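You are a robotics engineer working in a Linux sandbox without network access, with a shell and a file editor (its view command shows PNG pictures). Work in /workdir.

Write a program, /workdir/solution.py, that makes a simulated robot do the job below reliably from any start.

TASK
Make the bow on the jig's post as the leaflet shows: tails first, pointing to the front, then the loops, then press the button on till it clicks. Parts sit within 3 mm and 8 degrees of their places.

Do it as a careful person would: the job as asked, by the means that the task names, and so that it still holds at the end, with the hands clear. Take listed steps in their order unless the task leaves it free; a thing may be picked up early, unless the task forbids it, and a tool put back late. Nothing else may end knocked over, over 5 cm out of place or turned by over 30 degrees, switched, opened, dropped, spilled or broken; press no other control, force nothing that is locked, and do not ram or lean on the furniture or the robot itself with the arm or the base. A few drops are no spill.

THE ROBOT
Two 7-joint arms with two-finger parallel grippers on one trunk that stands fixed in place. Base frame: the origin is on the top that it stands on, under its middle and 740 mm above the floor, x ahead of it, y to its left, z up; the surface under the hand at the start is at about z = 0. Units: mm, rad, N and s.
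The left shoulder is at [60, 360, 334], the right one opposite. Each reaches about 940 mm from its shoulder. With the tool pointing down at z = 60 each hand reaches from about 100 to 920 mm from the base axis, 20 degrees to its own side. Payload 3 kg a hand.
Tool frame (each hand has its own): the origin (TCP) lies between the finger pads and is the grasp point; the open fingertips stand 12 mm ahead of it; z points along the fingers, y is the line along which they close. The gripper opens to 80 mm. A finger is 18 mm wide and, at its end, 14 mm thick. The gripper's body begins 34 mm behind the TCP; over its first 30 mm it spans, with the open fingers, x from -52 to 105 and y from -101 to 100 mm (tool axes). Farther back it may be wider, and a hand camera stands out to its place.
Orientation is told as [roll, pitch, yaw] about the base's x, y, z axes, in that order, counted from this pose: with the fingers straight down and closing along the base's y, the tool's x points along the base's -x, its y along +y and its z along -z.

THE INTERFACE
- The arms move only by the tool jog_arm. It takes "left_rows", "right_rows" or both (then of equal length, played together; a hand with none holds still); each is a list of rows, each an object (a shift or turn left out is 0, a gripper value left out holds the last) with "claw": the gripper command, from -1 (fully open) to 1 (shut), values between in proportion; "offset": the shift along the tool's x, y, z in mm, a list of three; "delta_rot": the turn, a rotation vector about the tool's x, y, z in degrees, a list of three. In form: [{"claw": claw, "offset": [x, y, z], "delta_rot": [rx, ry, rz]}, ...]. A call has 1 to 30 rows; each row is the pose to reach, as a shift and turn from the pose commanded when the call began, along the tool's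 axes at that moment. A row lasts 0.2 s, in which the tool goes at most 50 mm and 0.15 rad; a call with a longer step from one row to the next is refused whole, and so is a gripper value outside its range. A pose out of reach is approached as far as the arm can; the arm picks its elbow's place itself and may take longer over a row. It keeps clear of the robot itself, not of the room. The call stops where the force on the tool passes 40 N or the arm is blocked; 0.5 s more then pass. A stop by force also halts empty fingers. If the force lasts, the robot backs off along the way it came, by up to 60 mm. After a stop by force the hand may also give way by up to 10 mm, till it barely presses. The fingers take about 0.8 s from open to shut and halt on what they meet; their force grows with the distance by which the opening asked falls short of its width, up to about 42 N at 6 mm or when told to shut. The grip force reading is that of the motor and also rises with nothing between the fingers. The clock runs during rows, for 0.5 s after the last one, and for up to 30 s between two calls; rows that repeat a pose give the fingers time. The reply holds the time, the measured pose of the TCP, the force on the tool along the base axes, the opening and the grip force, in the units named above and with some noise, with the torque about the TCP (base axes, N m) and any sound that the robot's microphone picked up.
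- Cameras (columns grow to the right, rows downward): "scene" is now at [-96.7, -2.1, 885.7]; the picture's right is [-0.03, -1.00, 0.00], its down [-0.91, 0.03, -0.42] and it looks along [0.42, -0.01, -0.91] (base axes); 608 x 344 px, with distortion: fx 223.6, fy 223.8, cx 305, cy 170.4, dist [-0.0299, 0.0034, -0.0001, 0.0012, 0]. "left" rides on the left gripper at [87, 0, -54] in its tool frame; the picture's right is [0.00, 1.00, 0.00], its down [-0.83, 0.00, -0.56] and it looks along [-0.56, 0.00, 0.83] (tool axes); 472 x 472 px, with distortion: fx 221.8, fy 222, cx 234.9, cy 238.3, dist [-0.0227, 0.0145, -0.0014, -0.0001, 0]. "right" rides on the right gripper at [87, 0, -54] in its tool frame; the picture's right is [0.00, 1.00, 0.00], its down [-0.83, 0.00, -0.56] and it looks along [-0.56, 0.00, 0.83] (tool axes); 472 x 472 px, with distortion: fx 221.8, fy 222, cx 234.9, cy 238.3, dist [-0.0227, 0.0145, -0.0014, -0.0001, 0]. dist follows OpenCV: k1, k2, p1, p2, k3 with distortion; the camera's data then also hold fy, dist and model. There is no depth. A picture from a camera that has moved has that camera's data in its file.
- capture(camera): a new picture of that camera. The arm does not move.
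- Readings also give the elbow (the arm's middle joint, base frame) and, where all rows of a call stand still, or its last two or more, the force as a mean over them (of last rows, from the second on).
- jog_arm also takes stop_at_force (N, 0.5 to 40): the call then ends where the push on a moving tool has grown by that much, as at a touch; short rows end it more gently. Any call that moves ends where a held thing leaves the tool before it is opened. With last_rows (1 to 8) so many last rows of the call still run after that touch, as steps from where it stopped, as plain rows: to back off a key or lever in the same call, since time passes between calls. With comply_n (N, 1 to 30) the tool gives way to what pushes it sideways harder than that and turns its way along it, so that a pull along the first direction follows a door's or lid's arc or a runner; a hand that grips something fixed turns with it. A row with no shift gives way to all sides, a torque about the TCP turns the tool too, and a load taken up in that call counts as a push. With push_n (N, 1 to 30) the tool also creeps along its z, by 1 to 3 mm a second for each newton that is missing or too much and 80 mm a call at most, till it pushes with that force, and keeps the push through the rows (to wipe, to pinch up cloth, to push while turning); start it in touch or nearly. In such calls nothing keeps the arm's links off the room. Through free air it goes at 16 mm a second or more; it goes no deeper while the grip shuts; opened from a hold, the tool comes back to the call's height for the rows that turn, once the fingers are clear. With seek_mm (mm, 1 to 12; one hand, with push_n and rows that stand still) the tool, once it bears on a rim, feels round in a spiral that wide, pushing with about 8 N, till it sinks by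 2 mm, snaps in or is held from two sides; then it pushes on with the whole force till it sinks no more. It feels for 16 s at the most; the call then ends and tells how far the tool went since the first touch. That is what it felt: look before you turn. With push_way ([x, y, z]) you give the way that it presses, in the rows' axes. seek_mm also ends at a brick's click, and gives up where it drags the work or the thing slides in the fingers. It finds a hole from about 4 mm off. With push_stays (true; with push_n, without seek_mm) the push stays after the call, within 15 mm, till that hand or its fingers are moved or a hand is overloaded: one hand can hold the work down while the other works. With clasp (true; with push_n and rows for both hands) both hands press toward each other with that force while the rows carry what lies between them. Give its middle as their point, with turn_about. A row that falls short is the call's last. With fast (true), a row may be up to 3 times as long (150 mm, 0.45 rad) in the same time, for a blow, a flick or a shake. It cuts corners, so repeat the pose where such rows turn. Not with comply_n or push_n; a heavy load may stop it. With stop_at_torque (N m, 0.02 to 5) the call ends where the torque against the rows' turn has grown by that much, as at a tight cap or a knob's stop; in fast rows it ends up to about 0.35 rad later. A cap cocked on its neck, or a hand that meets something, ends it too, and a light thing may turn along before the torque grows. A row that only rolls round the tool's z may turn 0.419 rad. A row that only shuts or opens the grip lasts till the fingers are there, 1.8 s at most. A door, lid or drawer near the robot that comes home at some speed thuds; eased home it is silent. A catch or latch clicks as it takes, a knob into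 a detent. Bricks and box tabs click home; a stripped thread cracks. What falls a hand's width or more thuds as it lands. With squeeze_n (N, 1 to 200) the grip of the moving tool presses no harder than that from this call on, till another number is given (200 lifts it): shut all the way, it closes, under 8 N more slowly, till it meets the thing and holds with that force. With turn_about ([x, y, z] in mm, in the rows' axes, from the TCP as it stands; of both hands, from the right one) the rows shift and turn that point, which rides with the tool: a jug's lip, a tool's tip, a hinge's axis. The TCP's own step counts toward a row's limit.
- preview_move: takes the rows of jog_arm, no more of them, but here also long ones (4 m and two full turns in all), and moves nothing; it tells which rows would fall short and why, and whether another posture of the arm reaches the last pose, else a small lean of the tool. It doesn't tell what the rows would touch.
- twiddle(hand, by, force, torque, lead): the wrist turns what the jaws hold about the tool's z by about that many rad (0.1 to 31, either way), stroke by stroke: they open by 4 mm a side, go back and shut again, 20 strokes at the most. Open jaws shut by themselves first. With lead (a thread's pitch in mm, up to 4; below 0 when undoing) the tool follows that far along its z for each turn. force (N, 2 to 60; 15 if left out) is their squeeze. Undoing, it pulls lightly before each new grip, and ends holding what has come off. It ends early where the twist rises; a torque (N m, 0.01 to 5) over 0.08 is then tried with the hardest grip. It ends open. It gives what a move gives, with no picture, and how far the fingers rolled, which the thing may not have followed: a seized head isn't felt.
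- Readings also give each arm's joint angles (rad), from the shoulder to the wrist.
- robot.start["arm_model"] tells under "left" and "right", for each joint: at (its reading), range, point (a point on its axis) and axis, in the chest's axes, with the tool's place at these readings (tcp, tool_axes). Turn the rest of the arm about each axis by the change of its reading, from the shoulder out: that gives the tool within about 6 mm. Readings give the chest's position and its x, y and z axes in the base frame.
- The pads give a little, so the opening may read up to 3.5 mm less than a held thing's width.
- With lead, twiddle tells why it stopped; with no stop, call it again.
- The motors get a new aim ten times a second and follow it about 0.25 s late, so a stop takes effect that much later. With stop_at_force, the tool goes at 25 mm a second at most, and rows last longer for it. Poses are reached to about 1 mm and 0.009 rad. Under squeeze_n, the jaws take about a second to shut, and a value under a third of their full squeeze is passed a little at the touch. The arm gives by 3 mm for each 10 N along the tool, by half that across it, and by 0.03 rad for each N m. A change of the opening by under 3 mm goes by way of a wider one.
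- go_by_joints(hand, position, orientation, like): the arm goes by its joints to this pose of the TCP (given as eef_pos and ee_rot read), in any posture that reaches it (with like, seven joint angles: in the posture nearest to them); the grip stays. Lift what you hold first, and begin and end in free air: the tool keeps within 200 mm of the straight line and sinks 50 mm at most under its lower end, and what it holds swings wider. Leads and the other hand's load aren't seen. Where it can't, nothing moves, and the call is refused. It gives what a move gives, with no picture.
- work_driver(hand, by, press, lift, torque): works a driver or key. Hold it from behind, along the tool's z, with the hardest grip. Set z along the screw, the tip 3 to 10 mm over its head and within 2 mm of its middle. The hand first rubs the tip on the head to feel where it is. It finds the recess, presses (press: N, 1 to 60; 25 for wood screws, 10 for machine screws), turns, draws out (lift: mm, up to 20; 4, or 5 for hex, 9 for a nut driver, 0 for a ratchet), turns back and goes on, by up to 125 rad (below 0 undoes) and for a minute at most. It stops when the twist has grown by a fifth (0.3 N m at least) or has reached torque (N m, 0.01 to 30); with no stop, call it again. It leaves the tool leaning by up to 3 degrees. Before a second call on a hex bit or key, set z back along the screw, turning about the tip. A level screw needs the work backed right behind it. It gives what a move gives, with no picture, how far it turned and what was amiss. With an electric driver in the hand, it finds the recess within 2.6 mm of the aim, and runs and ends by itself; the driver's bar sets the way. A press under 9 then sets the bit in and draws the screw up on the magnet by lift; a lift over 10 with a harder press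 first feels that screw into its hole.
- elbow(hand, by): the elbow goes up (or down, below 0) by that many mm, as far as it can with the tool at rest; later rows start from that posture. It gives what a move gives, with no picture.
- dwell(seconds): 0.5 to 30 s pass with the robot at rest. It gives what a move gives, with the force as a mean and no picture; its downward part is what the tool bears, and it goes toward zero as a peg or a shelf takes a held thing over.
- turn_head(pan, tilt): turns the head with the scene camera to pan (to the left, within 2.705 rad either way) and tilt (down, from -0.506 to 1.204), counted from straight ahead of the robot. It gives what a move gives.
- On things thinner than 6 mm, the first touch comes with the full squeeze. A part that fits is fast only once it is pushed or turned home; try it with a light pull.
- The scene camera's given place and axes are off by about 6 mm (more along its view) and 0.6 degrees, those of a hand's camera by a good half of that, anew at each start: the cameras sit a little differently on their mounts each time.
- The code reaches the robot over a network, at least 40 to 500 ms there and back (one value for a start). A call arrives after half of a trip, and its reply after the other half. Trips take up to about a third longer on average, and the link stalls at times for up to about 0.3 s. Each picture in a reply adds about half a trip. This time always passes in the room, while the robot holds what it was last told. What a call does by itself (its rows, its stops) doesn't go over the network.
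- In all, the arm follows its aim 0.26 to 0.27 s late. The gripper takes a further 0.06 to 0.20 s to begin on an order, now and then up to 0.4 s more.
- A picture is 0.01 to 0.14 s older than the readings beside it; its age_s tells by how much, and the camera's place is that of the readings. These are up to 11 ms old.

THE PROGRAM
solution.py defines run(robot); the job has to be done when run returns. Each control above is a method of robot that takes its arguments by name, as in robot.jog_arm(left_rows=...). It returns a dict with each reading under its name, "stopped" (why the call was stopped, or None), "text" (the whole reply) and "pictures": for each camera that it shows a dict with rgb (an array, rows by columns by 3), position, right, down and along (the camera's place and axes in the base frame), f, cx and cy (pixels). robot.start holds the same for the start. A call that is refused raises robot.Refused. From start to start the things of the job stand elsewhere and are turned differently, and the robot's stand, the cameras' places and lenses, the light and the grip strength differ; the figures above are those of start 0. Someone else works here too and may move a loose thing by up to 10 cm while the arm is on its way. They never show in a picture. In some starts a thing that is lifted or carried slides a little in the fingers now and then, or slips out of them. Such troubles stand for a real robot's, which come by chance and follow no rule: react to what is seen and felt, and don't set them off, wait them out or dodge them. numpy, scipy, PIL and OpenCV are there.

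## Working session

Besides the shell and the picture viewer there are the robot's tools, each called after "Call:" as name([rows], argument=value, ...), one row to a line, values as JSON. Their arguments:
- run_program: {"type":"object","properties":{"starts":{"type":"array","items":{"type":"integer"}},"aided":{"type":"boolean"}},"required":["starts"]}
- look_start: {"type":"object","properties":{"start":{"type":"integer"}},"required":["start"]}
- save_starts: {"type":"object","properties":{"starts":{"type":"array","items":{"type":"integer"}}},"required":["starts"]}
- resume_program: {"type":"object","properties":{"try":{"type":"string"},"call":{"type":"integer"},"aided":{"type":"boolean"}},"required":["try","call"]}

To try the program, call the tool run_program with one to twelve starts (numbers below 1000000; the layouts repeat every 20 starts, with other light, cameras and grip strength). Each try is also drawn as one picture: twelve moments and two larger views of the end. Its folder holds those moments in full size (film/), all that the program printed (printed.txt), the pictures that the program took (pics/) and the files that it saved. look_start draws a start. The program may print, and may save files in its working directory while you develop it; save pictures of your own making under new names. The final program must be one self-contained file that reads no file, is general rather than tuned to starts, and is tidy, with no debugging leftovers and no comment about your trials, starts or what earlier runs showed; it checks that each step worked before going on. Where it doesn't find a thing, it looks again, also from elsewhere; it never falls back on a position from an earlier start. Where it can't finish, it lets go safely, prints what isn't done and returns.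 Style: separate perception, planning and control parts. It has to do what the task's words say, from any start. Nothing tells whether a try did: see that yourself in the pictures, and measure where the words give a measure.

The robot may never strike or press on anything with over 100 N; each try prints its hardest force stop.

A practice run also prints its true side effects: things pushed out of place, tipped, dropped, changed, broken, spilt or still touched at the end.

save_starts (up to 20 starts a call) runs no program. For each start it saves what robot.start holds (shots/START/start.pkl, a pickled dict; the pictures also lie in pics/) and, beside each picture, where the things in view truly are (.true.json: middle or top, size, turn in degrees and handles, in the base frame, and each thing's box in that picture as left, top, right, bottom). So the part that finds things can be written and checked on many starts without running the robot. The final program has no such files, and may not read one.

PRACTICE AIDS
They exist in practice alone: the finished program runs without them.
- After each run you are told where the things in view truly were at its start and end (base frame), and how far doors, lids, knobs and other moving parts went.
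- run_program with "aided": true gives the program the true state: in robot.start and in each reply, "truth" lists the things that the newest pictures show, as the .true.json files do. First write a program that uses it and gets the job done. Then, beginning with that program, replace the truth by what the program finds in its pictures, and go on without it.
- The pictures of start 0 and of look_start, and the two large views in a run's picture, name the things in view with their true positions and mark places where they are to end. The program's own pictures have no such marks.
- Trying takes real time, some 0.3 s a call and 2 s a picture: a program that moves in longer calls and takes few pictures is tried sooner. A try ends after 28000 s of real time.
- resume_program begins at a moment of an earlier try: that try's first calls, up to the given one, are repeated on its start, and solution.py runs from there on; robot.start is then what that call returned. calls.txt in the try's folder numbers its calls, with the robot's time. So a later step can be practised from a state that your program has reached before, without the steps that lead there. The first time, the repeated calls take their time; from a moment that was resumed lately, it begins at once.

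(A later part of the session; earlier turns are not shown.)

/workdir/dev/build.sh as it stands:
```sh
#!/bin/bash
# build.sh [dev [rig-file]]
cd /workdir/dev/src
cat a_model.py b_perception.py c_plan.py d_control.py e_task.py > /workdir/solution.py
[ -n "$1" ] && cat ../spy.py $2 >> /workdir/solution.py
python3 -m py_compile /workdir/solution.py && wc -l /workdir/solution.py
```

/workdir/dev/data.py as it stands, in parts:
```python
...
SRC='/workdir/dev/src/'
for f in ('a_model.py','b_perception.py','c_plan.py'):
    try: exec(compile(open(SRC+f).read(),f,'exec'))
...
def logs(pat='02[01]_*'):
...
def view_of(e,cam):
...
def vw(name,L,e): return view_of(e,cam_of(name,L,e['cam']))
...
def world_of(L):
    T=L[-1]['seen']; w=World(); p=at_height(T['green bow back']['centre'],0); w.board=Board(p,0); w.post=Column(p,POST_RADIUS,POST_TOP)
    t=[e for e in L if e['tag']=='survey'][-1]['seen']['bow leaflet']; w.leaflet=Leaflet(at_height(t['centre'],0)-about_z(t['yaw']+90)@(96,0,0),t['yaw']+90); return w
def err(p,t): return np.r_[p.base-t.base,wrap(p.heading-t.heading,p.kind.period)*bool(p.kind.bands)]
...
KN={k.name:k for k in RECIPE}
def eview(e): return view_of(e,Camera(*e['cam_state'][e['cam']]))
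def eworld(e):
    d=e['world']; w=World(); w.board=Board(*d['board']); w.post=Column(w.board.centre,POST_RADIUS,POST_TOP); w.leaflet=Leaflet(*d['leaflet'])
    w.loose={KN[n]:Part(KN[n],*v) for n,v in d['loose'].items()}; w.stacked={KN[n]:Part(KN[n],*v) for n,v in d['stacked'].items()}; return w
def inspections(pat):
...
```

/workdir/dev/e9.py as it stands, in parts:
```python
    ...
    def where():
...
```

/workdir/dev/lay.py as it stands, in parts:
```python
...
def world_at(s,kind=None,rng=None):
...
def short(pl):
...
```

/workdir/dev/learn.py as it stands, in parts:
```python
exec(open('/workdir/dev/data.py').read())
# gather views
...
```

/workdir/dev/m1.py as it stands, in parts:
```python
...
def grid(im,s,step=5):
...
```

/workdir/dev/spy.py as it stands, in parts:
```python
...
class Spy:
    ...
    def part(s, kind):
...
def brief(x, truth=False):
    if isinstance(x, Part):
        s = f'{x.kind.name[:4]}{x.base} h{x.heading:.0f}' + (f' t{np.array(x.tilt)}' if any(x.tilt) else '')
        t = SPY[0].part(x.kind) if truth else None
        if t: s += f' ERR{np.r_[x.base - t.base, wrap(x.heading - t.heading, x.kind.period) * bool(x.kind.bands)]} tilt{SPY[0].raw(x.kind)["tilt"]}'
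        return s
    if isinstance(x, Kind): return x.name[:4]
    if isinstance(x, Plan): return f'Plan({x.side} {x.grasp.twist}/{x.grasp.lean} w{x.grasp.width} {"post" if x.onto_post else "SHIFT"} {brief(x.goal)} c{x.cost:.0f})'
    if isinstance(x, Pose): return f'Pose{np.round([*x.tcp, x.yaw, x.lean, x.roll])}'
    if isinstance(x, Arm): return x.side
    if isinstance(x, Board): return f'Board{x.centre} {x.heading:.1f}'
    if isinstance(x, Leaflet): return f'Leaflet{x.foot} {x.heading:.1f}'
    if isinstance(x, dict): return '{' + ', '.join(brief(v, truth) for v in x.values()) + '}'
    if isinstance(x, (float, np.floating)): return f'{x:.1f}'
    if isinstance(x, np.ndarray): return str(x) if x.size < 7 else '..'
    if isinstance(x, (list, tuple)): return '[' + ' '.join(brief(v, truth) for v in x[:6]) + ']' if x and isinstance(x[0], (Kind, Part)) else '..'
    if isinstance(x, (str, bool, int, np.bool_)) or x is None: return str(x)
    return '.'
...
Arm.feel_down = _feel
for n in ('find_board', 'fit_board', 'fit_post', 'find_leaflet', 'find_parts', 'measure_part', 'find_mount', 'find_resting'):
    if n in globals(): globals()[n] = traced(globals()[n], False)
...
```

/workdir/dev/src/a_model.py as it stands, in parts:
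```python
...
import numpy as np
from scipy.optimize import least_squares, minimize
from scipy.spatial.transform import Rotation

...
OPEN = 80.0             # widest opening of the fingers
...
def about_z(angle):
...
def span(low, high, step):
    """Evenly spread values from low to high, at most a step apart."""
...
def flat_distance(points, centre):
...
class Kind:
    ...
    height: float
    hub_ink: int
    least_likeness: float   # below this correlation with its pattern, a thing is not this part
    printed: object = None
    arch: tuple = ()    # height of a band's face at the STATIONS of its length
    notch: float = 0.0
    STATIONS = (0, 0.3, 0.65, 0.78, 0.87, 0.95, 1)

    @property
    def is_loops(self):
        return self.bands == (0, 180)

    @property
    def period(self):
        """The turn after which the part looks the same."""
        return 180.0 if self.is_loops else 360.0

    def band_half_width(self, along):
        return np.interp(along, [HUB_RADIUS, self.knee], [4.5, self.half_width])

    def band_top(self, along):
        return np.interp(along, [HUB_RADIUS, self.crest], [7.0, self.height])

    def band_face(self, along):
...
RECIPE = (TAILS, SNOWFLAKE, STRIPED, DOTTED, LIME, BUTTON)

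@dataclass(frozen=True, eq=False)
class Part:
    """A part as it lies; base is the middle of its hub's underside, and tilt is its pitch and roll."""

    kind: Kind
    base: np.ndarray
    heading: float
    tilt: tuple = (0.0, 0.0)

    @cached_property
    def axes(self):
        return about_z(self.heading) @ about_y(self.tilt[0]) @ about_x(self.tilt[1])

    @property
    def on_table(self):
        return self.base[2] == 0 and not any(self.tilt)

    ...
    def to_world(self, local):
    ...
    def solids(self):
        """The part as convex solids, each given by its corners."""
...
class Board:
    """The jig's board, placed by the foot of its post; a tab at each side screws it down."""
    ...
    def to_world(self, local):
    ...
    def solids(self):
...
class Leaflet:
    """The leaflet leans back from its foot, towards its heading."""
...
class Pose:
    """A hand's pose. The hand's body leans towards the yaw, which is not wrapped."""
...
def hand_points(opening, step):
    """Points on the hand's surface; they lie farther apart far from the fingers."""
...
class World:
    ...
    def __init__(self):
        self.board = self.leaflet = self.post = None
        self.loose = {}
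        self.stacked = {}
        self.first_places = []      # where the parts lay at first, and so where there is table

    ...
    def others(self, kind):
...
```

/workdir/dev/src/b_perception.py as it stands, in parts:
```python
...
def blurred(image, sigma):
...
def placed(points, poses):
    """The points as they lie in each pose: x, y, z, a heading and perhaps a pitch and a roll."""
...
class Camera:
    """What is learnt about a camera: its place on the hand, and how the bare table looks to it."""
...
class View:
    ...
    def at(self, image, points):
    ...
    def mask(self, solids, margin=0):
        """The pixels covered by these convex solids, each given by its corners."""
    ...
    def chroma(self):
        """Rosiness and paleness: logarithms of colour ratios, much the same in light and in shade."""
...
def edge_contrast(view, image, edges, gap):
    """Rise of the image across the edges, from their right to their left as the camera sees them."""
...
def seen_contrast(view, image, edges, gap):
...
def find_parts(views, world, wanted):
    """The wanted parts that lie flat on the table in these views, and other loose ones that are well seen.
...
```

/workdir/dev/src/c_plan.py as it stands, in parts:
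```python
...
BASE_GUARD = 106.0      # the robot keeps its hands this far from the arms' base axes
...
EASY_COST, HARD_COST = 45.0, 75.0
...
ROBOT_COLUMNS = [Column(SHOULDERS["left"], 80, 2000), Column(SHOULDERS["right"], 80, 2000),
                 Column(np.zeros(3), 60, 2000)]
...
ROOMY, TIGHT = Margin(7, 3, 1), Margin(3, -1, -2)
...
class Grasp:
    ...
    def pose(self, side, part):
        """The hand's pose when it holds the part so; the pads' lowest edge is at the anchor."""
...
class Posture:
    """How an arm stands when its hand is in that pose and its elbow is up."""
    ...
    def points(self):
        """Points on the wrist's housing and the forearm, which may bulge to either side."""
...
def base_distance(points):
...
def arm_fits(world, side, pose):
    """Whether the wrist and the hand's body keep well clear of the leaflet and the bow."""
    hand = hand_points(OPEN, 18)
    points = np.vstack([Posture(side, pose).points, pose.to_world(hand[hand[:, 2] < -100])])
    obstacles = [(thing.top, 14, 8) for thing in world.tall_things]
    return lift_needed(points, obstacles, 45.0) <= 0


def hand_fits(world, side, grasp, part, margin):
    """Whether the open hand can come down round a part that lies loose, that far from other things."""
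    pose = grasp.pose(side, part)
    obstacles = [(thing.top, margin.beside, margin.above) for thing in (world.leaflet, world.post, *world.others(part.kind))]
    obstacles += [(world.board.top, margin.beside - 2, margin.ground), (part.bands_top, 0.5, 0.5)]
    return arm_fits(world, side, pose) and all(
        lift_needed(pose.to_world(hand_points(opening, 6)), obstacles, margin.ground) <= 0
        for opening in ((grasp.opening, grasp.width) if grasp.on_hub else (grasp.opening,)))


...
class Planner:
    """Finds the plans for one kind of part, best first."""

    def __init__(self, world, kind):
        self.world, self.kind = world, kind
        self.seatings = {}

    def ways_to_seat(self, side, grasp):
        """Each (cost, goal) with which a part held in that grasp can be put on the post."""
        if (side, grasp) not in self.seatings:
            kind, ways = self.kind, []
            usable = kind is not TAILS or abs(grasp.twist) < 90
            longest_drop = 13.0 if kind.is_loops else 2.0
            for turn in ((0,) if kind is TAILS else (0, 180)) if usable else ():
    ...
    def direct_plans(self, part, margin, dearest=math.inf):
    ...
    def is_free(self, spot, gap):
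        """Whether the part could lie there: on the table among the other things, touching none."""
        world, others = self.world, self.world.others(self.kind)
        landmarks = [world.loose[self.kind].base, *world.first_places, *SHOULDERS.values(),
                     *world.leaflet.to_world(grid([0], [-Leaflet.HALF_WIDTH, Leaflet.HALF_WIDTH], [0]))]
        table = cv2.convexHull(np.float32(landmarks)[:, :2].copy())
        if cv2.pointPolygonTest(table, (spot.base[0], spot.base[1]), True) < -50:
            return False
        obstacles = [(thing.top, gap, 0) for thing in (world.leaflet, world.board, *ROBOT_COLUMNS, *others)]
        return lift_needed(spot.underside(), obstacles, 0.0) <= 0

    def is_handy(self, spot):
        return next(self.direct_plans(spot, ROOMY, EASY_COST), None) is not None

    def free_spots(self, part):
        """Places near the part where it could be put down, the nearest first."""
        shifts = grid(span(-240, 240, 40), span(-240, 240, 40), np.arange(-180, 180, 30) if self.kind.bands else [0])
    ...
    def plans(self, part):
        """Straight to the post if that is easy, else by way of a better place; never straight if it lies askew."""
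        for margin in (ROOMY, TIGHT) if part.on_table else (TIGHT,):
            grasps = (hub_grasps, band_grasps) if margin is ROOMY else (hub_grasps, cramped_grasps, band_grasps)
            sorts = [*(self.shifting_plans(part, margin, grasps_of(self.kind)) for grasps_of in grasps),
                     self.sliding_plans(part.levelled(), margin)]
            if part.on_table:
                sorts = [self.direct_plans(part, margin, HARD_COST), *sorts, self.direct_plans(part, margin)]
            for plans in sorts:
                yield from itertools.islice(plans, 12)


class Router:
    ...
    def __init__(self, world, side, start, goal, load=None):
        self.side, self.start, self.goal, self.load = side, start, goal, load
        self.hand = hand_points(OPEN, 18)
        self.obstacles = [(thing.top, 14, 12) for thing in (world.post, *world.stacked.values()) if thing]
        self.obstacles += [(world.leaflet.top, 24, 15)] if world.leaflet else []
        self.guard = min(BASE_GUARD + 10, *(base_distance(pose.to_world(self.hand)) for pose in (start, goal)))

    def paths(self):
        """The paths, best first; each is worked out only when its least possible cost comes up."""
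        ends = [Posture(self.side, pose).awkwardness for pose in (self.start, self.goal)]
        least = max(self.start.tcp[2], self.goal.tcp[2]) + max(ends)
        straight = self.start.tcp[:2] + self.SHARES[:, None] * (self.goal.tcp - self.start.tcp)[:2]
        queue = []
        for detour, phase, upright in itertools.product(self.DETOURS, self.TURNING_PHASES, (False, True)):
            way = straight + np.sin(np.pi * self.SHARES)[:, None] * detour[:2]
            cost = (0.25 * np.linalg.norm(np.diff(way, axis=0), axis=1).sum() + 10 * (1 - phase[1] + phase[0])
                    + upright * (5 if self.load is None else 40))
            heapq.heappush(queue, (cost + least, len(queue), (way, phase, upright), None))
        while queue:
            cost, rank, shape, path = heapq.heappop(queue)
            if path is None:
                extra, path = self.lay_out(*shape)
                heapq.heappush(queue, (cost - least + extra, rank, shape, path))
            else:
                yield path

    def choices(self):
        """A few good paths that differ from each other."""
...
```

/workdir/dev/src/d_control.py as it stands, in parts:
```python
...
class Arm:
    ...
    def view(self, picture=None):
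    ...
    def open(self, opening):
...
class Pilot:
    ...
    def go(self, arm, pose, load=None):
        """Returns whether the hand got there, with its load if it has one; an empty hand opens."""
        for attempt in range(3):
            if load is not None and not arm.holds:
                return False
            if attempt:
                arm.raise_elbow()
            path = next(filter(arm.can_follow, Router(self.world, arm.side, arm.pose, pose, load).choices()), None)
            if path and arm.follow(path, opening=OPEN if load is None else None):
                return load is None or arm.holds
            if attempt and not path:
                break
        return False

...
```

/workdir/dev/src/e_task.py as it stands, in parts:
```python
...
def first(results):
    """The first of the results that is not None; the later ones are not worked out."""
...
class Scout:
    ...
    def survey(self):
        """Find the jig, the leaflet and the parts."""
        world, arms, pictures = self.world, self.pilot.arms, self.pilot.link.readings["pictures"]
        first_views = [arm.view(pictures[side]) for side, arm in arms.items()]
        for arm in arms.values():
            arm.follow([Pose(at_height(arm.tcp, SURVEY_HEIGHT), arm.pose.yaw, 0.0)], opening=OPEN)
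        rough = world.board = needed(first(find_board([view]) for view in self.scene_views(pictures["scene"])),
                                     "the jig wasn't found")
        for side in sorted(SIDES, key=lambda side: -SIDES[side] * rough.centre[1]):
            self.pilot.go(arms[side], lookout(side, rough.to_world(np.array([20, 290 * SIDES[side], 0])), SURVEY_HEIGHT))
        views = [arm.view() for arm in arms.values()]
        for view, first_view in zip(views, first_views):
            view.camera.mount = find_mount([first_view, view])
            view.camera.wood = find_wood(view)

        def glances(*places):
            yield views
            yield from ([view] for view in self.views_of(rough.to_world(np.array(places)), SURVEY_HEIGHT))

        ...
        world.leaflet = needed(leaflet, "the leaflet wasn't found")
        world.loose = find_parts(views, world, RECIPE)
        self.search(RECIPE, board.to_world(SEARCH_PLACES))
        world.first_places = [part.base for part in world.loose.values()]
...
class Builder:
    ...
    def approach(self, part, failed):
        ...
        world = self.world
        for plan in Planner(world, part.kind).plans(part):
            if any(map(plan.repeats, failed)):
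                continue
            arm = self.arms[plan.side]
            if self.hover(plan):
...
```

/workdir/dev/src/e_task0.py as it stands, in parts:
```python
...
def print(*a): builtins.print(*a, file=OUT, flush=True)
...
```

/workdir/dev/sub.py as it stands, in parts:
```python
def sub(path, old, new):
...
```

View /tmp/a.png

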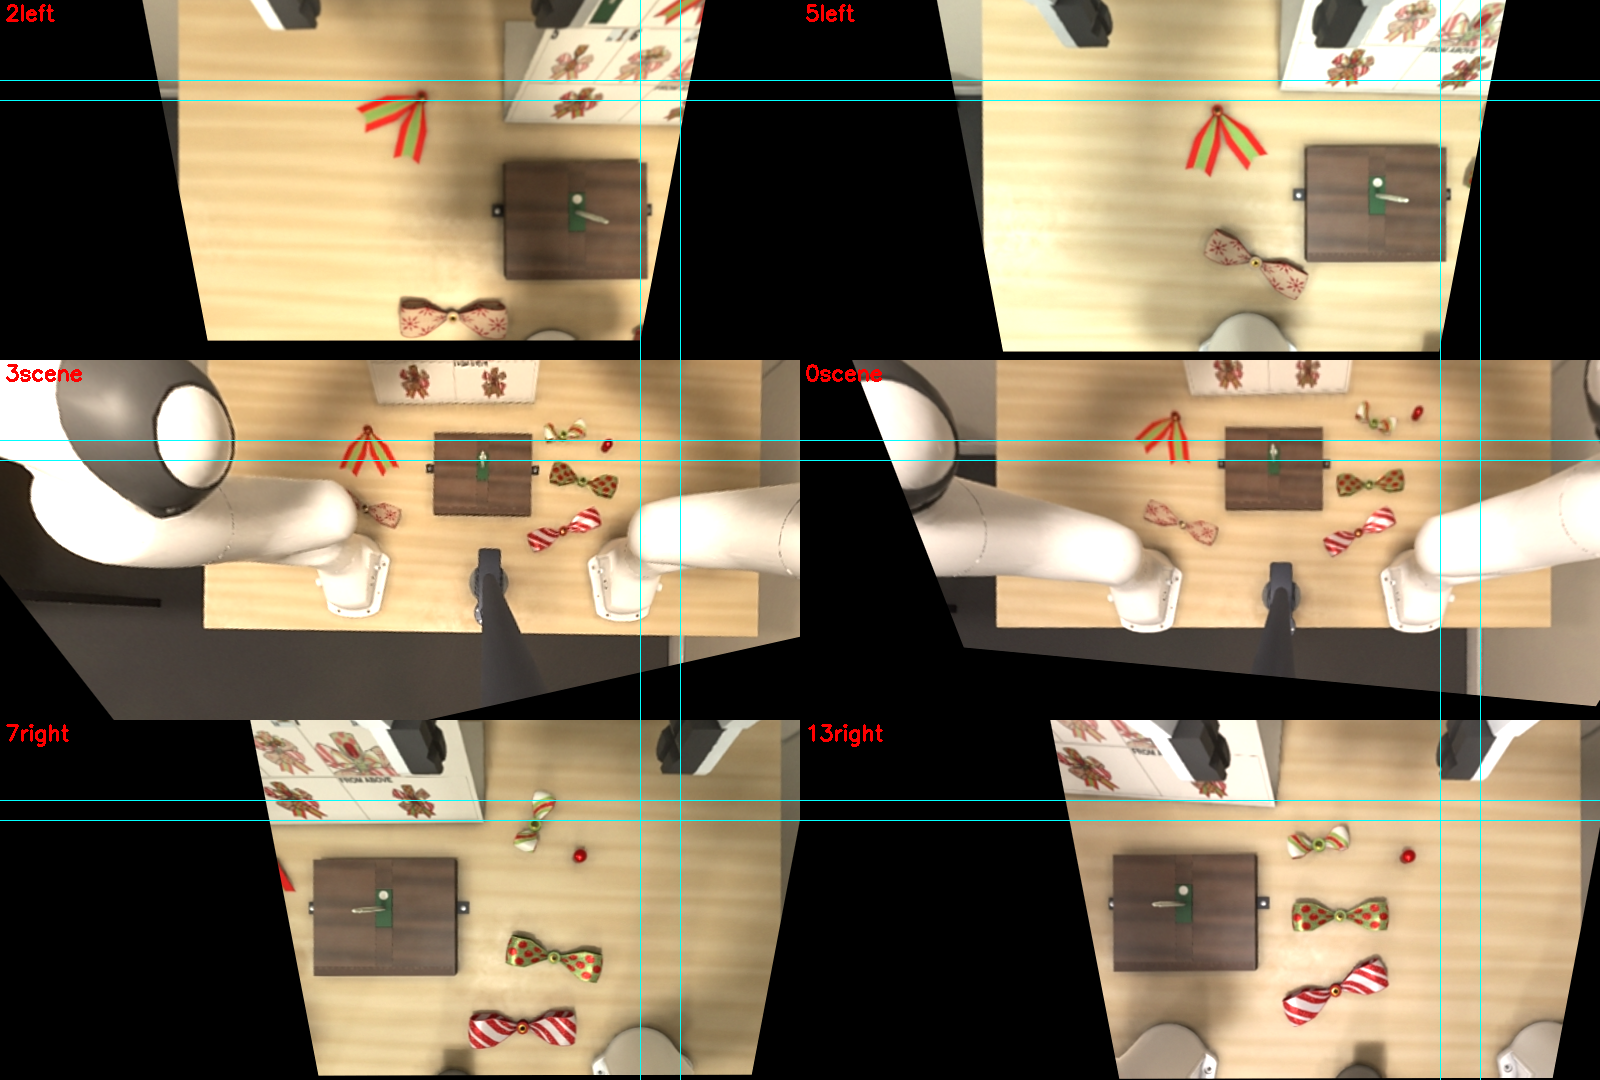

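```bash
cd /workdir; cat runs/0[23]*/trace.txt | grep -h "STOP" | sed 's/^ *//' | cut -d' ' -f3- | cut -c1-110 | sort | uniq -c | sort -rn | head; grep -c "= go(" runs/0[23]*/trace.txt | grep -v ":0"; timeout 100 python3 - <<'E'
exec(open('/workdir/dev/lay.py').read())
for x,y,yaw,lean in ((574,604,9,40),(628,603,13,40),(628,603,13,35),(628,603,33,35),(628,603,13,30),(628,603,13,25)):
    for z in (17,72):
        p=Pose(np.array([x,y,z],float),yaw,lean); P=Posture('left',p)
        print(x,yaw,lean,z,'wrist',P.points[:,0].max().round(),'hand',p.to_world(hand_points(OPEN,18))[:,0].max().round())
E
```

```text
      3 stopped in row 1 (right hand): it sank and bears again, or is held from two sides; the commanded pose is now t
      2 stopped in row 4 (right hand): the held thing left the tool; the commanded pose is now the measured one
      2 stopped in row 4 (left hand): the held thing left the tool; the commanded pose is now the measured one
      1 stopped in row 9 (left hand): the held thing left the tool; the commanded pose is now the measured one
      1 stopped in row 8 (right hand): the held thing left the tool; the commanded pose is now the measured one
      1 stopped in row 7 (right hand): the force on the tool passed its limit at 40 N (the readings are from after the
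      1 stopped in row 6 (right hand): the force on the tool passed its limit at 40 N (the readings are from after the
      1 stopped in row 20 (right hand): the force on the tool passed its limit at 40 N (the readings are from after th
      1 stopped in row 17 (left hand): the force on the tool passed its limit at 40 N (the readings are from after the
      1 in row 7 (left hand): the held thing left the tool; the commanded pose is now the measured one
runs/023_start46/trace.txt:1
runs/025_start59/trace.txt:1
runs/025_start63/trace.txt:1
runs/027_start44/trace.txt:5
runs/027_start45/trace.txt:6
runs/027_start49/trace.txt:2
runs/027_start58/trace.txt:5
runs/028_start59/trace.txt:1
runs/028_start63/trace.txt:1
runs/031_start44/trace.txt:14
runs/031_start45/trace.txt:3
runs/031_start46/trace.txt:15
runs/031_start51/trace.txt:14
runs/032_start42/trace.txt:13
runs/032_start45/trace.txt:4
runs/032_start47/trace.txt:10
runs/032_start49/trace.txt:11
runs/032_start52/trace.txt:11
runs/032_start58/trace.txt:3
runs/033_start45/trace.txt:11
runs/033_start47/trace.txt:2
runs/033_start58/trace.txt:11
574 9 40 17 wrist 719.0 hand 802.0
574 9 40 72 wrist 720.0 hand 802.0
628 13 40 17 wrist 774.0 hand 857.0
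628 13 40 72 wrist 775.0 hand 857.0
628 13 35 17 wrist 756.0 hand 840.0
628 13 35 72 wrist 757.0 hand 840.0
628 33 35 17 wrist 753.0 hand 829.0
628 33 35 72 wrist 753.0 hand 829.0
628 13 30 17 wrist 738.0 hand 822.0
628 13 30 72 wrist 738.0 hand 822.0
628 13 25 17 wrist 719.0 hand 803.0
628 13 25 72 wrist 720.0 hand 803.0
```

```bash
cd /workdir; timeout 300 python3 - <<'E'
exec(open('/workdir/dev/data.py').read())
rows=[]
for name,L in logs('0[23]*'):
    E=np.array([e['read']['right_elbow'] for e in L if 'right_elbow' in e['read']])
    T=[e['truth']['green bow back']['centre'] for e in L if 'green bow back' in e['truth']]
    if T: rows.append((E[:,1].min()-(T[0][1]-940),name,T[0][1],E[np.argmin(E[:,1])]))
for r in sorted(rows,key=lambda r:r[0])[:14]: print(r)
# profile of paleness across the back edge
for name,L in logs('0[23]*'):
    if not('cam_state' in L[4] and len(L)>8 and L[4]['tag'].startswith('survey')): continue
    w=eworld(L[8]); vs=[view_of(e,Camera(*L[8]['cam_state'][e['cam']])) for e in L[3:5]]
    ds=span(300,600,3)
    line=grid([0],span(-700,700,20),[0])
    poses=np.array([(*w.board.to_world(np.array([d,0,0])),w.board.heading) for d in ds])
    E=placed(line,poses)
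    tot=0;cnt=0
    for v in vs:
        sight=v.open_sight*(1-v.mask(w.leaflet.solids(),4))
        sight=cv2.erode(sight,np.ones((9,9)),borderValue=0)
        ok=v.at(sight,E)>.99
        r=edge_contrast(v,blurred(v.chroma[...,1],1.5),E,3)
        tot=tot+(np.tanh(r/.15)*ok).sum(1);cnt=cnt+ok.sum(1)
    s=tot/(cnt+5); i=np.argmax(np.abs(s)); far=np.abs(ds-ds[i])>25
    print(name,round(ds[i]),s[i].round(2),cnt[i],'second',np.abs(s[far]).max().round(2))
E
```

```text
(np.float64(140.39999999999998), '021_start33', 320.0, array([ -96.8, -479.6,  595.6]))
(np.float64(153.89999999999998), '023_start51', 320.0, array([  -7.9, -466.1,  636. ]))
(np.float64(176.8), '020_start22', 320.0, array([ -14.2, -443.2,  640.9]))
(np.float64(187.10000000000002), '035_start102', 320.0, array([  -6.2, -432.9,  642.5]))
(np.float64(199.60000000000002), '021_start31', 320.0, array([ -16. , -420.4,  646.6]))
(np.float64(203.5), '030_start53', 320.0, array([ -14.4, -416.5,  648.9]))
(np.float64(211.89999999999998), '023_start41', 320.0, array([ -16.9, -408.1,  648. ]))
(np.float64(213.10000000000002), '032_start58', 320.0, array([ -19.9, -406.9,  649. ]))
(np.float64(214.10000000000002), '027_start58', 320.0, array([ -17.6, -405.9,  648. ]))
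(np.float64(214.3), '023_start53', 320.0, array([ -18. , -405.7,  648.5]))
(np.float64(214.8), '023_start42', 320.0, array([ -16.9, -405.2,  647.2]))
(np.float64(220.0), '020_start21', 320.0, array([ -19.2, -400. ,  648.7]))
(np.float64(230.60000000000002), '021_start38', 320.0, array([ -67. , -389.4,  633.4]))
(np.float64(331.5), '025_start63', 20.0, array([  -7.5, -588.5,  555.6]))
027_start49 423 -0.41 28 second 0.08
027_start58 423 -0.37 30 second 0.12
028_start59 420 -0.47 28 second 0.1
028_start63 417 -0.38 27 second 0.1
030_start53 423 -0.46 29 second 0.1
030_start59 420 -0.48 28 second 0.1
030_start60 423 -0.42 28 second 0.09
031_start45 423 -0.46 29 second 0.12
032_start45 423 -0.46 29 second 0.12
032_start58 423 -0.41 29 second 0.13
033_start47 420 -0.43 29 second 0.1
035_start102 420 -0.44 31 second 0.09
```

```bash
cd /workdir; cp -r dev/src dev/src_v34; cat dev/sub.py; python3 - <<'E'
exec(open('/workdir/dev/sub.py').read())
sub('a_model.py','from scipy.optimize import least_squares, minimize\n','')
sub('a_model.py','''@dataclass(frozen=True, eq=False)
class Pose:''','''@dataclass(frozen=True, eq=False)
class Wall:
    """The wall behind the table: it stands on that point, across that heading."""

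    foot: np.ndarray
    heading: float

    def distance(self, points):
        return (self.foot - points) @ about_z(self.heading)[:, 0]

    def top(self, points, margin):
        return np.where(self.distance(points) < margin, np.inf, -np.inf)


@dataclass(frozen=True, eq=False)
class Pose:''')
sub('a_model.py','self.board = self.leaflet = self.post = None','self.board = self.post = self.leaflet = self.wall = None')
sub('a_model.py','''    @property
    def tall_things(self):
        return [thing for thing in (self.leaflet, self.post, *self.stacked.values()) if thing]
''','''    @property
    def fixtures(self):
        return [thing for thing in (self.post, self.leaflet, self.wall) if thing]

    @property
    def tall_things(self):
        return [*self.fixtures, *self.stacked.values()]
''')
sub('b_perception.py','''@dataclass(frozen=True, eq=False)
class Pattern:''','''def find_wall(views, board, leaflet):
    """The wall, from where the table's wood ends; if that isn't seen, it is taken to be right behind the leaflet."""
    nearest = ((leaflet.solids()[0] - board.centre) @ about_z(board.heading))[:, 0].max()
    feet = board.to_world(grid(nearest + span(-20, 400, 3), [0], [0]))
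    edges = feet[:, None] + grid([0], span(700, -700, 20), [0]) @ about_z(board.heading).T
    rises = [seen_contrast(view, blurred(view.chroma[..., 1], 1.5), edges, 3) for view in views]
    scores = np.tanh(np.sum(rises, axis=0) / 0.15).mean(1)
    return Wall(feet[np.argmax(scores) if scores.max() > 0.08 else 0], board.heading)


@dataclass(frozen=True, eq=False)
class Pattern:''')
sub('c_plan.py','''keep well clear of the leaflet and the bow."""''','''keep well clear of all that is tall."""''')
sub('c_plan.py','''    obstacles = [(thing.top, margin.beside, margin.above) for thing in (world.leaflet, world.post, *world.others(part.kind))]
''','''    obstacles = [(thing.top, margin.beside, margin.above) for thing in (*world.fixtures, *world.others(part.kind))]
''')
sub('c_plan.py','''    """Finds the plans for one kind of part, best first."""

    def __init__(self, world, kind):
        self.world, self.kind = world, kind
''','''    """Finds the plans for one kind of part, best first, and unlike those that have failed."""

    def __init__(self, world, kind, failed=()):
        self.world, self.kind, self.failed = world, kind, failed
''')
sub('c_plan.py','''for thing in (world.leaflet, world.board, *ROBOT_COLUMNS, *others)]''','''for thing in (*world.fixtures, world.board, *ROBOT_COLUMNS, *others)]''')
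sub('c_plan.py','''    def is_handy(self, spot):
        return next(self.direct_plans(spot, ROOMY, EASY_COST), None) is not None
''','''    def is_handy(self, spot):
        """Whether the part is easy to take from there to the post."""
        return (all(flat_distance(spot.base, plan.part.base) > 35 for plan in self.failed if plan.onto_post)
                and any(self.direct_plans(spot, ROOMY, EASY_COST)))
''')
sub('c_plan.py','''                yield from itertools.islice(plans, 12)
''','''                yield from (plan for plan in itertools.islice(plans, 12) if not any(map(plan.repeats, self.failed)))
''')
sub('c_plan.py','''        self.guard = min(BASE_GUARD + 10, *(base_distance(pose.to_world(self.hand)) for pose in (start, goal)))
''','''        self.guard = min(BASE_GUARD + 10, *(base_distance(pose.to_world(self.hand)) for pose in (start, goal)))
        self.wall = world.wall

    def passes_wall(self, path):
        """Whether the hand and its load stay off the wall, or no nearer to it than at the ends."""
        if self.wall is None:
            return True
        body = self.hand if self.load is None else np.vstack([self.hand, self.load])
        gaps = [self.wall.distance(pose.to_world(body)).min() for pose in (self.start, *path)]
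        return min(gaps) > min(10, gaps[0], gaps[-1]) - 5
''')
sub('c_plan.py','''            else:
                yield path
''','''            elif self.passes_wall(path):
                yield path
''')
sub('d_control.py','''            if attempt and not path:
                break
''','''            if self.link.readings["stopped"] if path else attempt:
                break
''')
sub('d_control.py','''        """Returns whether the hand got there, with its load if it has one; an empty hand opens."""
''','''        """Returns whether the hand got there, with its load if it has one; an empty hand opens.

        An arm that falls short tries again with its elbow up; one that meets something does not.
        """
''')
sub('e_task.py','''        world.loose = find_parts(views, world, RECIPE)
''','''        world.wall = find_wall(views, board, world.leaflet)
        world.loose = find_parts(views, world, RECIPE)
''')
sub('e_task.py','Find the jig, the leaflet and the parts.','Find the jig, the leaflet, the wall and the parts.')
sub('e_task.py','''        for plan in Planner(world, part.kind).plans(part):
            if any(map(plan.repeats, failed)):
                continue
''','''        for plan in Planner(world, part.kind, failed).plans(part):
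''')
E
python3 - <<'E'
import re
p='/workdir/dev/lay.py'; s=open(p).read()
s=s.replace("w.board=Board(p,0)\n","w.board=Board(p,0); w.wall=Wall(p+(420+n(2)[0],0,0),0)\n"); open(p,'w').write(s)
p='/workdir/dev/data.py'; s=open(p).read()
s=s.replace("w.leaflet=Leaflet(*d['leaflet'])\n","w.leaflet=Leaflet(*d['leaflet']); w.wall=Wall(w.board.centre+(420,0,0),0)\n"); open(p,'w').write(s)
p='/workdir/dev/spy.py'; s=open(p).read()
s=s.replace("    if isinstance(x, dict):","    if isinstance(x, Wall): return f'Wall{x.foot}'\n    if isinstance(x, dict):").replace("'find_leaflet', ","'find_leaflet', 'find_wall', "); open(p,'w').write(s)
E
timeout 500 python3 - <<'E'
exec(open('/workdir/dev/data.py').read())
out=[]
for name,L in logs('0[23]*'):
    S=[e for e in L[:6] if e['tag'].startswith('survey') and e['cam']!='scene'][:2]
    if len(S)<2 or not any('green bow back' in e['truth'] for e in L) or len(L)<9: continue
    if 'cam_state' in L[8]: w=eworld(L[8]); vs=[view_of(e,Camera(*L[8]['cam_state'][e['cam']])) for e in S]
    else:
        try: w=world_of(L); vs=[vw(name,L,e) for e in S]
        except Exception as x: continue
    out.append(round((find_wall(vs,w.board,w.leaflet).foot-w.board.centre)[0]))
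print(len(out),out)
E
cat dev/pt.py dev/mc.py
```

```text
def sub(path, old, new):
    path='/workdir/dev/src/'+path if '/' not in path else path
    s=open(path).read(); assert s.count(old)==1, (path, s.count(old), old); open(path,'w').write(s.replace(old,new))
def between(path, a, b, new):
    path='/workdir/dev/src/'+path if '/' not in path else path
    s=open(path).read(); assert s.count(a)==1,(s.count(a),a); i=s.index(a); j=s.index(b,i+1) if b else len(s); open(path,'w').write(s[:i]+new+s[j:])
47 [423, 420, 421, 419, 416, 419, 423, 418, 420, 422, 426, 421, 421, 417, 736, 417, 422, 423, 422, 419, 421, 417, 420, 421, 422, 422, 419, 424, 420, 416, 417, 421, 421, 422, 422, 429, 423, 421, 419, 424, 421, 422, 422, 423, 424, 421, 418]
exec(open('/workdir/dev/lay.py').read())
for s in map(int,sys.argv[1:]):
    o=[]
    for k in RECIPE:
        w=world_at(s,k); t=time.time(); pl=next(Planner(w,k).plans(w.loose[k]),None); t=time.time()-t
        o.append(f'{k.name[:3]} {short(pl)}'+(f' t{t:.0f}' if t>3 else ''))
    print(s,' | '.join(o),flush=True)
exec(open('/workdir/dev/lay.py').read())
import collections
seed,N=int(sys.argv[1]),int(sys.argv[2]); C=collections.Counter(); bad=[]; worst=0
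for s in range(seed%2,20,2):
    for k in RECIPE:
        for n in range(N):
            rng=np.random.default_rng([seed//2,s,RECIPE.index(k),n]); w=world_at(s,k,rng); p0=w.loose[k]; P=Planner(w,k)
            for _ in range(50 if n else 0):
                p=Part(k,p0.base+about_z(rng.uniform(0,360))@(rng.uniform(45,100),0,0),p0.heading+rng.normal(0,6))
                if P.is_free(p,14) and base_distance(p.underside())>95 and base_distance(p.base)>185: w.loose[k]=p; break
            t=time.time(); pl=next(Planner(w,k).plans(w.loose[k]),None); t=time.time()-t; worst=max(worst,t)
            C['none' if pl is None else 'direct' if pl.onto_post and pl.cost<=HARD_COST else 'dear' if pl.onto_post else 'hub' if pl.grasp.on_hub else 'band' if pl.grasp.width else 'push']+=1
            if pl is None: print('NONE',seed//2,s,k.name[:4],n,np.round(w.loose[k].base),round(w.loose[k].heading),'base %.0f'%base_distance(w.loose[k].base),'t%.0f'%t,flush=True)
print(dict(C),'worst %.0f s'%worst)
```

```bash
cd /workdir; timeout 500 python3 - <<'E'
exec(open('/workdir/dev/data.py').read())
for name,L in logs('0[23]*'):
    S=[e for e in L[:6] if e['tag'].startswith('survey') and e['cam']!='scene'][:2]
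    if len(S)<2 or not any('green bow back' in e['truth'] for e in L) or len(L)<9: continue
    if 'cam_state' in L[8]: w=eworld(L[8]); vs=[view_of(e,Camera(*L[8]['cam_state'][e['cam']])) for e in S]
    else:
        try: w=world_of(L); vs=[vw(name,L,e) for e in S]
        except Exception as x: continue
    board=w.board
    ds=span(320,760,3)
    feet = board.to_world(grid(ds, [0], [0]))
    edges = feet[:, None] + grid([0], span(700, -700, 20), [0]) @ about_z(board.heading).T
    rises = [seen_contrast(view, blurred(view.chroma[..., 1], 1.5), edges, 3) for view in vs]
    s = np.tanh(np.sum(rises, axis=0) / 0.15).mean(1)
    near=np.abs(ds-421)<25
    print(name[-7:],'%.2f'%s[near].max(),'%.2f@%d'%(s[~near].max(),ds[~near][np.argmax(s[~near])]),'%.2f'%s[~near&(ds<620)].max(),end=' | ')
E
```

```text
start20 0.22 0.09@331 0.09 | start21 0.20 0.08@343 0.08 | start22 0.20 0.08@340 0.08 | start24 0.24 0.07@466 0.07 | start25 0.24 0.06@325 0.06 | start26 0.26 0.07@343 0.07 | start27 0.20 0.06@340 0.06 | start28 0.24 0.04@343 0.04 | start29 0.27 0.05@328 0.05 | start30 0.26 0.06@331 0.06 | start31 0.25 0.06@325 0.06 | start32 0.26 0.06@328 0.06 | start33 0.24 0.06@343 0.06 | start34 0.25 0.07@340 0.07 | start37 0.25 0.37@736 0.05 | start38 0.29 0.08@322 0.08 | start39 0.21 0.04@346 0.04 | start47 0.24 0.06@340 0.06 | start23 0.23 0.06@346 0.06 | start35 0.27 0.04@493 0.04 | start36 0.29 0.03@322 0.03 | start40 0.15 0.04@517 0.04 | start41 0.20 0.06@511 0.06 | start42 0.28 0.05@325 0.05 | start44 0.31 0.04@448 0.04 | start45 0.27 0.07@334 0.07 | start46 0.25 0.08@328 0.08 | start48 0.27 0.09@388 0.09 | start49 0.17 0.07@343 0.07 | start50 0.21 0.07@322 0.07 | start51 0.24 0.03@517 0.03 | start52 0.17 0.04@520 0.04 | start53 0.24 0.06@388 0.06 | start59 0.25 0.07@320 0.07 |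 start63 0.16 0.06@511 0.06 | start49 0.15 0.08@346 0.08 | start58 0.18 0.08@337 0.08 | start59 0.25 0.06@320 0.06 | start63 0.15 0.07@505 0.07 | start53 0.25 0.06@391 0.06 | start59 0.25 0.06@320 0.06 | start60 0.23 0.06@331 0.06 | start45 0.26 0.06@331 0.06 | start45 0.26 0.06@331 0.06 | start58 0.22 0.07@337 0.07 | start47 0.29 0.08@328 0.08 | tart102 0.25 0.06@320 0.06 | 
```

```bash
cd /workdir; python3 - <<'E'
exec(open('/workdir/dev/sub.py').read())
sub('b_perception.py','span(-20, 400, 3)','span(-20, 200, 3)')
sub('b_perception.py','scores.max() > 0.08','scores.max() > 0.1')
E
(timeout 280 python3 dev/pt.py 0 1 2 3 4 5 6 7 8 9 > /tmp/p0.txt 2>&1 & timeout 280 python3 dev/pt.py 10 11 12 13 14 15 16 17 18 19 > /tmp/p1.txt 2>&1; wait); cat /tmp/p0.txt /tmp/p1.txt
```

```text
0 tai l 190/30 SHIFT[0. 0.]-90 c47 | sno l 0/45B SHIFT[ 40. -40.]-30 c60 | str l -20/0 d2 c61 | dot r 180/25 d2 c12 | lim r 180/25 d3 c7 | but r 0/15 d0 c1
1 tai l 180/30 SHIFT[-40.   0.]-90 c43 | sno l 0/30 d7 c33 | str r 180/18 d2 c18 | dot r 180/25 d2 c17 | lim r 180/-12 d3 c27 | but r 0/-15 d0 c12
2 tai l 180/10 SHIFT[0. 0.]90 c35 | sno l 180/30 d7 c29 | str r 180/18 d2 c16 | dot r 180/25 d2 c17 | lim l 0/25 d3 c33 | but r 0/-15 d0 c11
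3 tai l 180/25 SHIFT[0. 0.]60 c67 | sno l 180/45B SHIFT[80. 40.]0 c70 | str l -10/0 d2 c58 | dot r 180/25 d2 c17 | lim r 180/25 d3 c6 | but r 0/15 d0 c3
4 tai l 10/30 SHIFT[-40.   0.]0 c13 | sno l -20/30 d7 c64 | str r 180/25 d2 c7 | dot r 190/25 d2 c15 | lim r 190/25 d3 c11 | but r 0/15 d0 c1
5 tai l 0/40 d0 c4 | sno l -20/30 SHIFT[40. 80.]0 c89 | str r 0/30 d2 c9 | dot r 180/25 d2 c10 | lim r 180/10 d3 c14 | but r 0/15 d0 c1
6 tai r 10/35 d0 c69 | sno l 160/30 SHIFT[40.  0.]0 c65 | str r 180/25 d2 c7 | dot r 170/25 d2 c15 | lim r 0/25 d3 c6 | but r 180/30 d0 c15
7 tai l 180/30 SHIFT[ 0. 40.]30 c75 | sno l 160/30 SHIFT[40.  0.]0 c81 | str r 0/30 d2 c10 | dot r 180/25 d2 c10 | lim r -10/25 d3 c17 | but r 0/15 d0 c1
8 tai l 0/30 SHIFT[0. 0.]30 c8 | sno l 200/30 d7 c52 | str r 180/45B SHIFT[-40. 160.]0 c74 | dot r 180/30 d2 c15 | lim r 180/30 d3 c8 | but r 0/15 d0 c2
9 tai l 0/40 d0 c4 | sno l 160/30 SHIFT[40.  0.]0 c63 | str r 180/30 d2 c12 | dot r 160/25 d2 c19 | lim r 170/25 d3 c12 | but r 0/0 d0 c6
10 tai l 0/40 d0 c3 | sno l 180/45B SHIFT[40. 40.]-30 c82 | str r 180/30 d2 c10 | dot r 180/25 d2 c11 | lim r 180/25 d3 c6 | but r 0/15 d0 c2
11 tai l 0/40 d0 c5 | sno l 180/30 d7 c20 | str r 180/18 d2 c19 | dot r 180/25 d2 c18 | lim l 0/25B SHIFT[0. 0.]-30 c73 | but r 0/-15 d0 c13
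12 tai r 180/30 SHIFT[ 0. 40.]30 c66 | sno l 180/45B SHIFT[80.  0.]0 c72 | str r 160/30 SHIFT[-40. 120.]0 c71 | dot r 180/30 d2 c15 | lim r 180/25 d3 c6 | but r 0/15 d0 c1
13 tai l 10/30 SHIFT[0. 0.]60 c13 | sno l 180/30 d7 c19 | str r 180/18 d2 c17 | dot r 180/25 d2 c17 | lim r 180/-12 d3 c28 | but r 0/-15 d0 c14
14 tai l 10/40 d0 c21 | sno l 0/30 d7 c16 | str r 160/30 d2 c62 | dot r 10/30 d2 c19 | lim r 180/18 d3 c11 | but r 0/15 d0 c1
15 tai l 180/45 SHIFT[0. 0.]-30 c6 | sno l 0/30 d7 c27 | str r 20/30 SHIFT[160. -40.]120 c71 | dot r 180/30 d2 c27 | lim r 0/30 d3 c16 | but r 0/15 d0 c1
16 tai l 0/25 SHIFT[0. 0.]90 c10 | sno l 180/18 d12 c31 | str r 0/25 d2 c13 | dot r 0/25 d2 c12 | lim r 0/45B SHIFT[-40.   0.]0 c58 | but r 0/15 d0 c4
17 tai l 0/25 SHIFT[0. 0.]30 c11 | sno l 20/30 d7 c53 | str r 180/30 d2 c21 | dot r 180/25 d2 c10 | lim r 180/25 d3 c5 | but r 0/15 d0 c3
18 tai l 10/35 d0 c10 | sno l 180/30 d7 c20 | str r 180/18 d2 c18 | dot r 180/25 d2 c18 | lim l 0/25 d3 c29 | but r 0/-15 d0 c11
19 tai l 0/25 SHIFT[0. 0.]-60 c13 | sno l 180/30 d7 c31 | str r 180/25 d2 c8 | dot r 180/25 d2 c10 | lim l 450/-15PUSH SHIFT[-40.   6.]0 c7 | but r 0/15 d0 c2
```

```bash
cd /workdir; (timeout 560 python3 dev/mc.py 0 6 > /tmp/m0.txt 2>&1 & timeout 560 python3 dev/mc.py 1 6 > /tmp/m1.txt 2>&1; wait); cat /tmp/m0.txt /tmp/m1.txt
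```

```text
{'hub': 26, 'direct': 320, 'band': 13, 'push': 1} worst 4 s
{'hub': 41, 'direct': 308, 'band': 8, 'push': 3} worst 6 s
```

```bash
cd /workdir; sed 's#^exec(open(.\/workdir\/dev\/lay.py.).read())#&\nWall=lambda *a: None#' dev/pt.py > /tmp/pt_old.py; cat > /tmp/pt_old.py <<'E'
exec(open('/workdir/dev/lay.py').read())
for s in map(int,sys.argv[1:]):
    o=[]
    for k in RECIPE:
        w=world_at(s,k); a=short(next(Planner(w,k).plans(w.loose[k]),None)); w.wall=None; b=short(next(Planner(w,k).plans(w.loose[k]),None))
        if a!=b: print(s,k.name[:3],'wall:',a,'| none:',b,flush=True)
E
(timeout 280 python3 /tmp/pt_old.py 0 1 2 3 4 5 6 7 8 9 > /tmp/p0.txt 2>&1 & timeout 280 python3 /tmp/pt_old.py 10 11 12 13 14 15 16 17 18 19 > /tmp/p1.txt 2>&1; wait); cat /tmp/p0.txt /tmp/p1.txt; grep -h "< approach" runs/03[0-3]_*/trace.txt | grep -c SHIFT;  grep -h "< approach" runs/030_start60/trace.txt
```

```text
2 tai wall: l 180/10 SHIFT[0. 0.]90 c35 | none: l 0/-12 SHIFT[0. 0.]30 c34
19 tai wall: l 0/25 SHIFT[0. 0.]-60 c13 | none: l 0/25 SHIFT[0. 0.]30 c9
62
   < approach -> Plan(left 190/30 w22 SHIFT tail[487.1 283.8   0. ] h247 c47) cpu 4
   < approach -> Plan(left -10/40 w22 post tail[360.2  19.5  19. ] h0 c30) 
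   < approach -> Plan(left 180/45 w50 SHIFT snow[239.4 227.3   0. ] h38 c59) 
   < approach -> Plan(left -20/30 w22 post snow[360.2  19.5  37.7] h-60 c42) 
   < approach -> Plan(left 160/0 w22 post stri[360.2  19.5  45.5] h60 c60) 
   < approach -> Plan(right 0/25 w22 post dott[360.2  19.5  57.5] h0 c12) 
   < approach -> Plan(right 0/25 w22 post lime[360.2  19.5  69.8] h90 c7) cpu 4
   < approach -> Plan(right 0/15 w24 post butt[360.2  19.5  79.5] h90 c1) 
```

```bash
cd /workdir; dev/build.sh; timeout 60 python3 dev/lint.py; awk 'length>120{print FILENAME":"FNR": "$0}' dev/src/[a-d]_*.py dev/src/e_task.py
```

```text
1900 /workdir/solution.py
unused local banded_print along
unused run
long lines [461, 562, 633, 636, 719, 924, 949, 953, 998, 1309, 1317, 1324, 1445, 1578, 1795, 1879]
dev/src/b_perception.py:64:         self.axes = Rotation.from_matrix(np.column_stack([picture[name] for name in ("right", "down", "along")])).as_matrix()
dev/src/b_perception.py:165:         wood = np.median(colours[np.argsort(np.linalg.norm((colours - wood) * (3, 1), axis=1))[:len(colours) // 2]], axis=0)
dev/src/b_perception.py:236:     edges = edges_between([(0, half, 0) + 70 * slope, (0, half, 0), (0, 0, 0), (0, -half, 0), (0, -half, 0) + 70 * slope], 14, 0.05)
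dev/src/b_perception.py:239:         rises = [seen_contrast(view, blurred(view.inks[..., WHITE], gap / 2), placed(edges, poses), gap) for view in views]
dev/src/b_perception.py:322:         steps = pattern.points[:, None] + distances[:, None] * (rays / np.linalg.norm(rays, axis=1, keepdims=True))[:, None]
dev/src/c_plan.py:60:         local = Pose.putting(np.array([-offset, self.aside, 12]), np.add(self.anchor, (0, 0, rise)), self.twist, self.lean)
dev/src/c_plan.py:85:         return replace(self, part=replace(self.part, base=self.pose.to_world(self.pose.to_tool(self.part.base) * (1, 0, 1))))
dev/src/c_plan.py:89:         return wound(self.side, Pose.from_axes(goal.base + turn @ (self.pose.tcp - self.part.base), turn @ self.pose.axes))
dev/src/c_plan.py:134:     return [Grasp(band + flip, lean, tuple(about_z(band) @ (0.74 * kind.reach, 0, 2)), 2 * kind.half_width, 45 + 0.2 * lean)
dev/src/c_plan.py:445:     ways = [(strain(side, pose) + 0.1 * abs(yaw) + 0.4 * (24 - lean) + 0.1 * max(0, -place[1] * SIDES[side]), side, pose)
dev/src/c_plan.py:453:     return arm_fits(world, side, pose) and lift_needed(pose.to_world(hand_points(OPEN, 18)), obstacles, TRAVEL_FLOOR) <= 0
dev/src/c_plan.py:460:     return min(pairs, key=lambda pair: sum(strain(side, pose) + 1000 * (not arm_fits(world, side, pose)) for pose in pair))
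dev/src/d_control.py:111:         lengths = [max(np.linalg.norm(b.tcp - a.tcp) / step, math.hypot(b.yaw - a.yaw, b.lean - a.lean, b.roll - a.roll) / 7.4)
dev/src/e_task.py:39:             self.pilot.go(arms[side], lookout(side, rough.to_world(np.array([20, 290 * SIDES[side], 0])), SURVEY_HEIGHT))
dev/src/e_task.py:256:         if not (self.pilot.go(arm, self.hold.pose_for(part).shifted(z=HOVER), self.hold.load) and self.put_down(arm, part)):
dev/src/e_task.py:340:                    for kind, part in world.stacked.items() if kind.bands and abs(world.turn_needed(part)) > HEADING_LIMIT])
```

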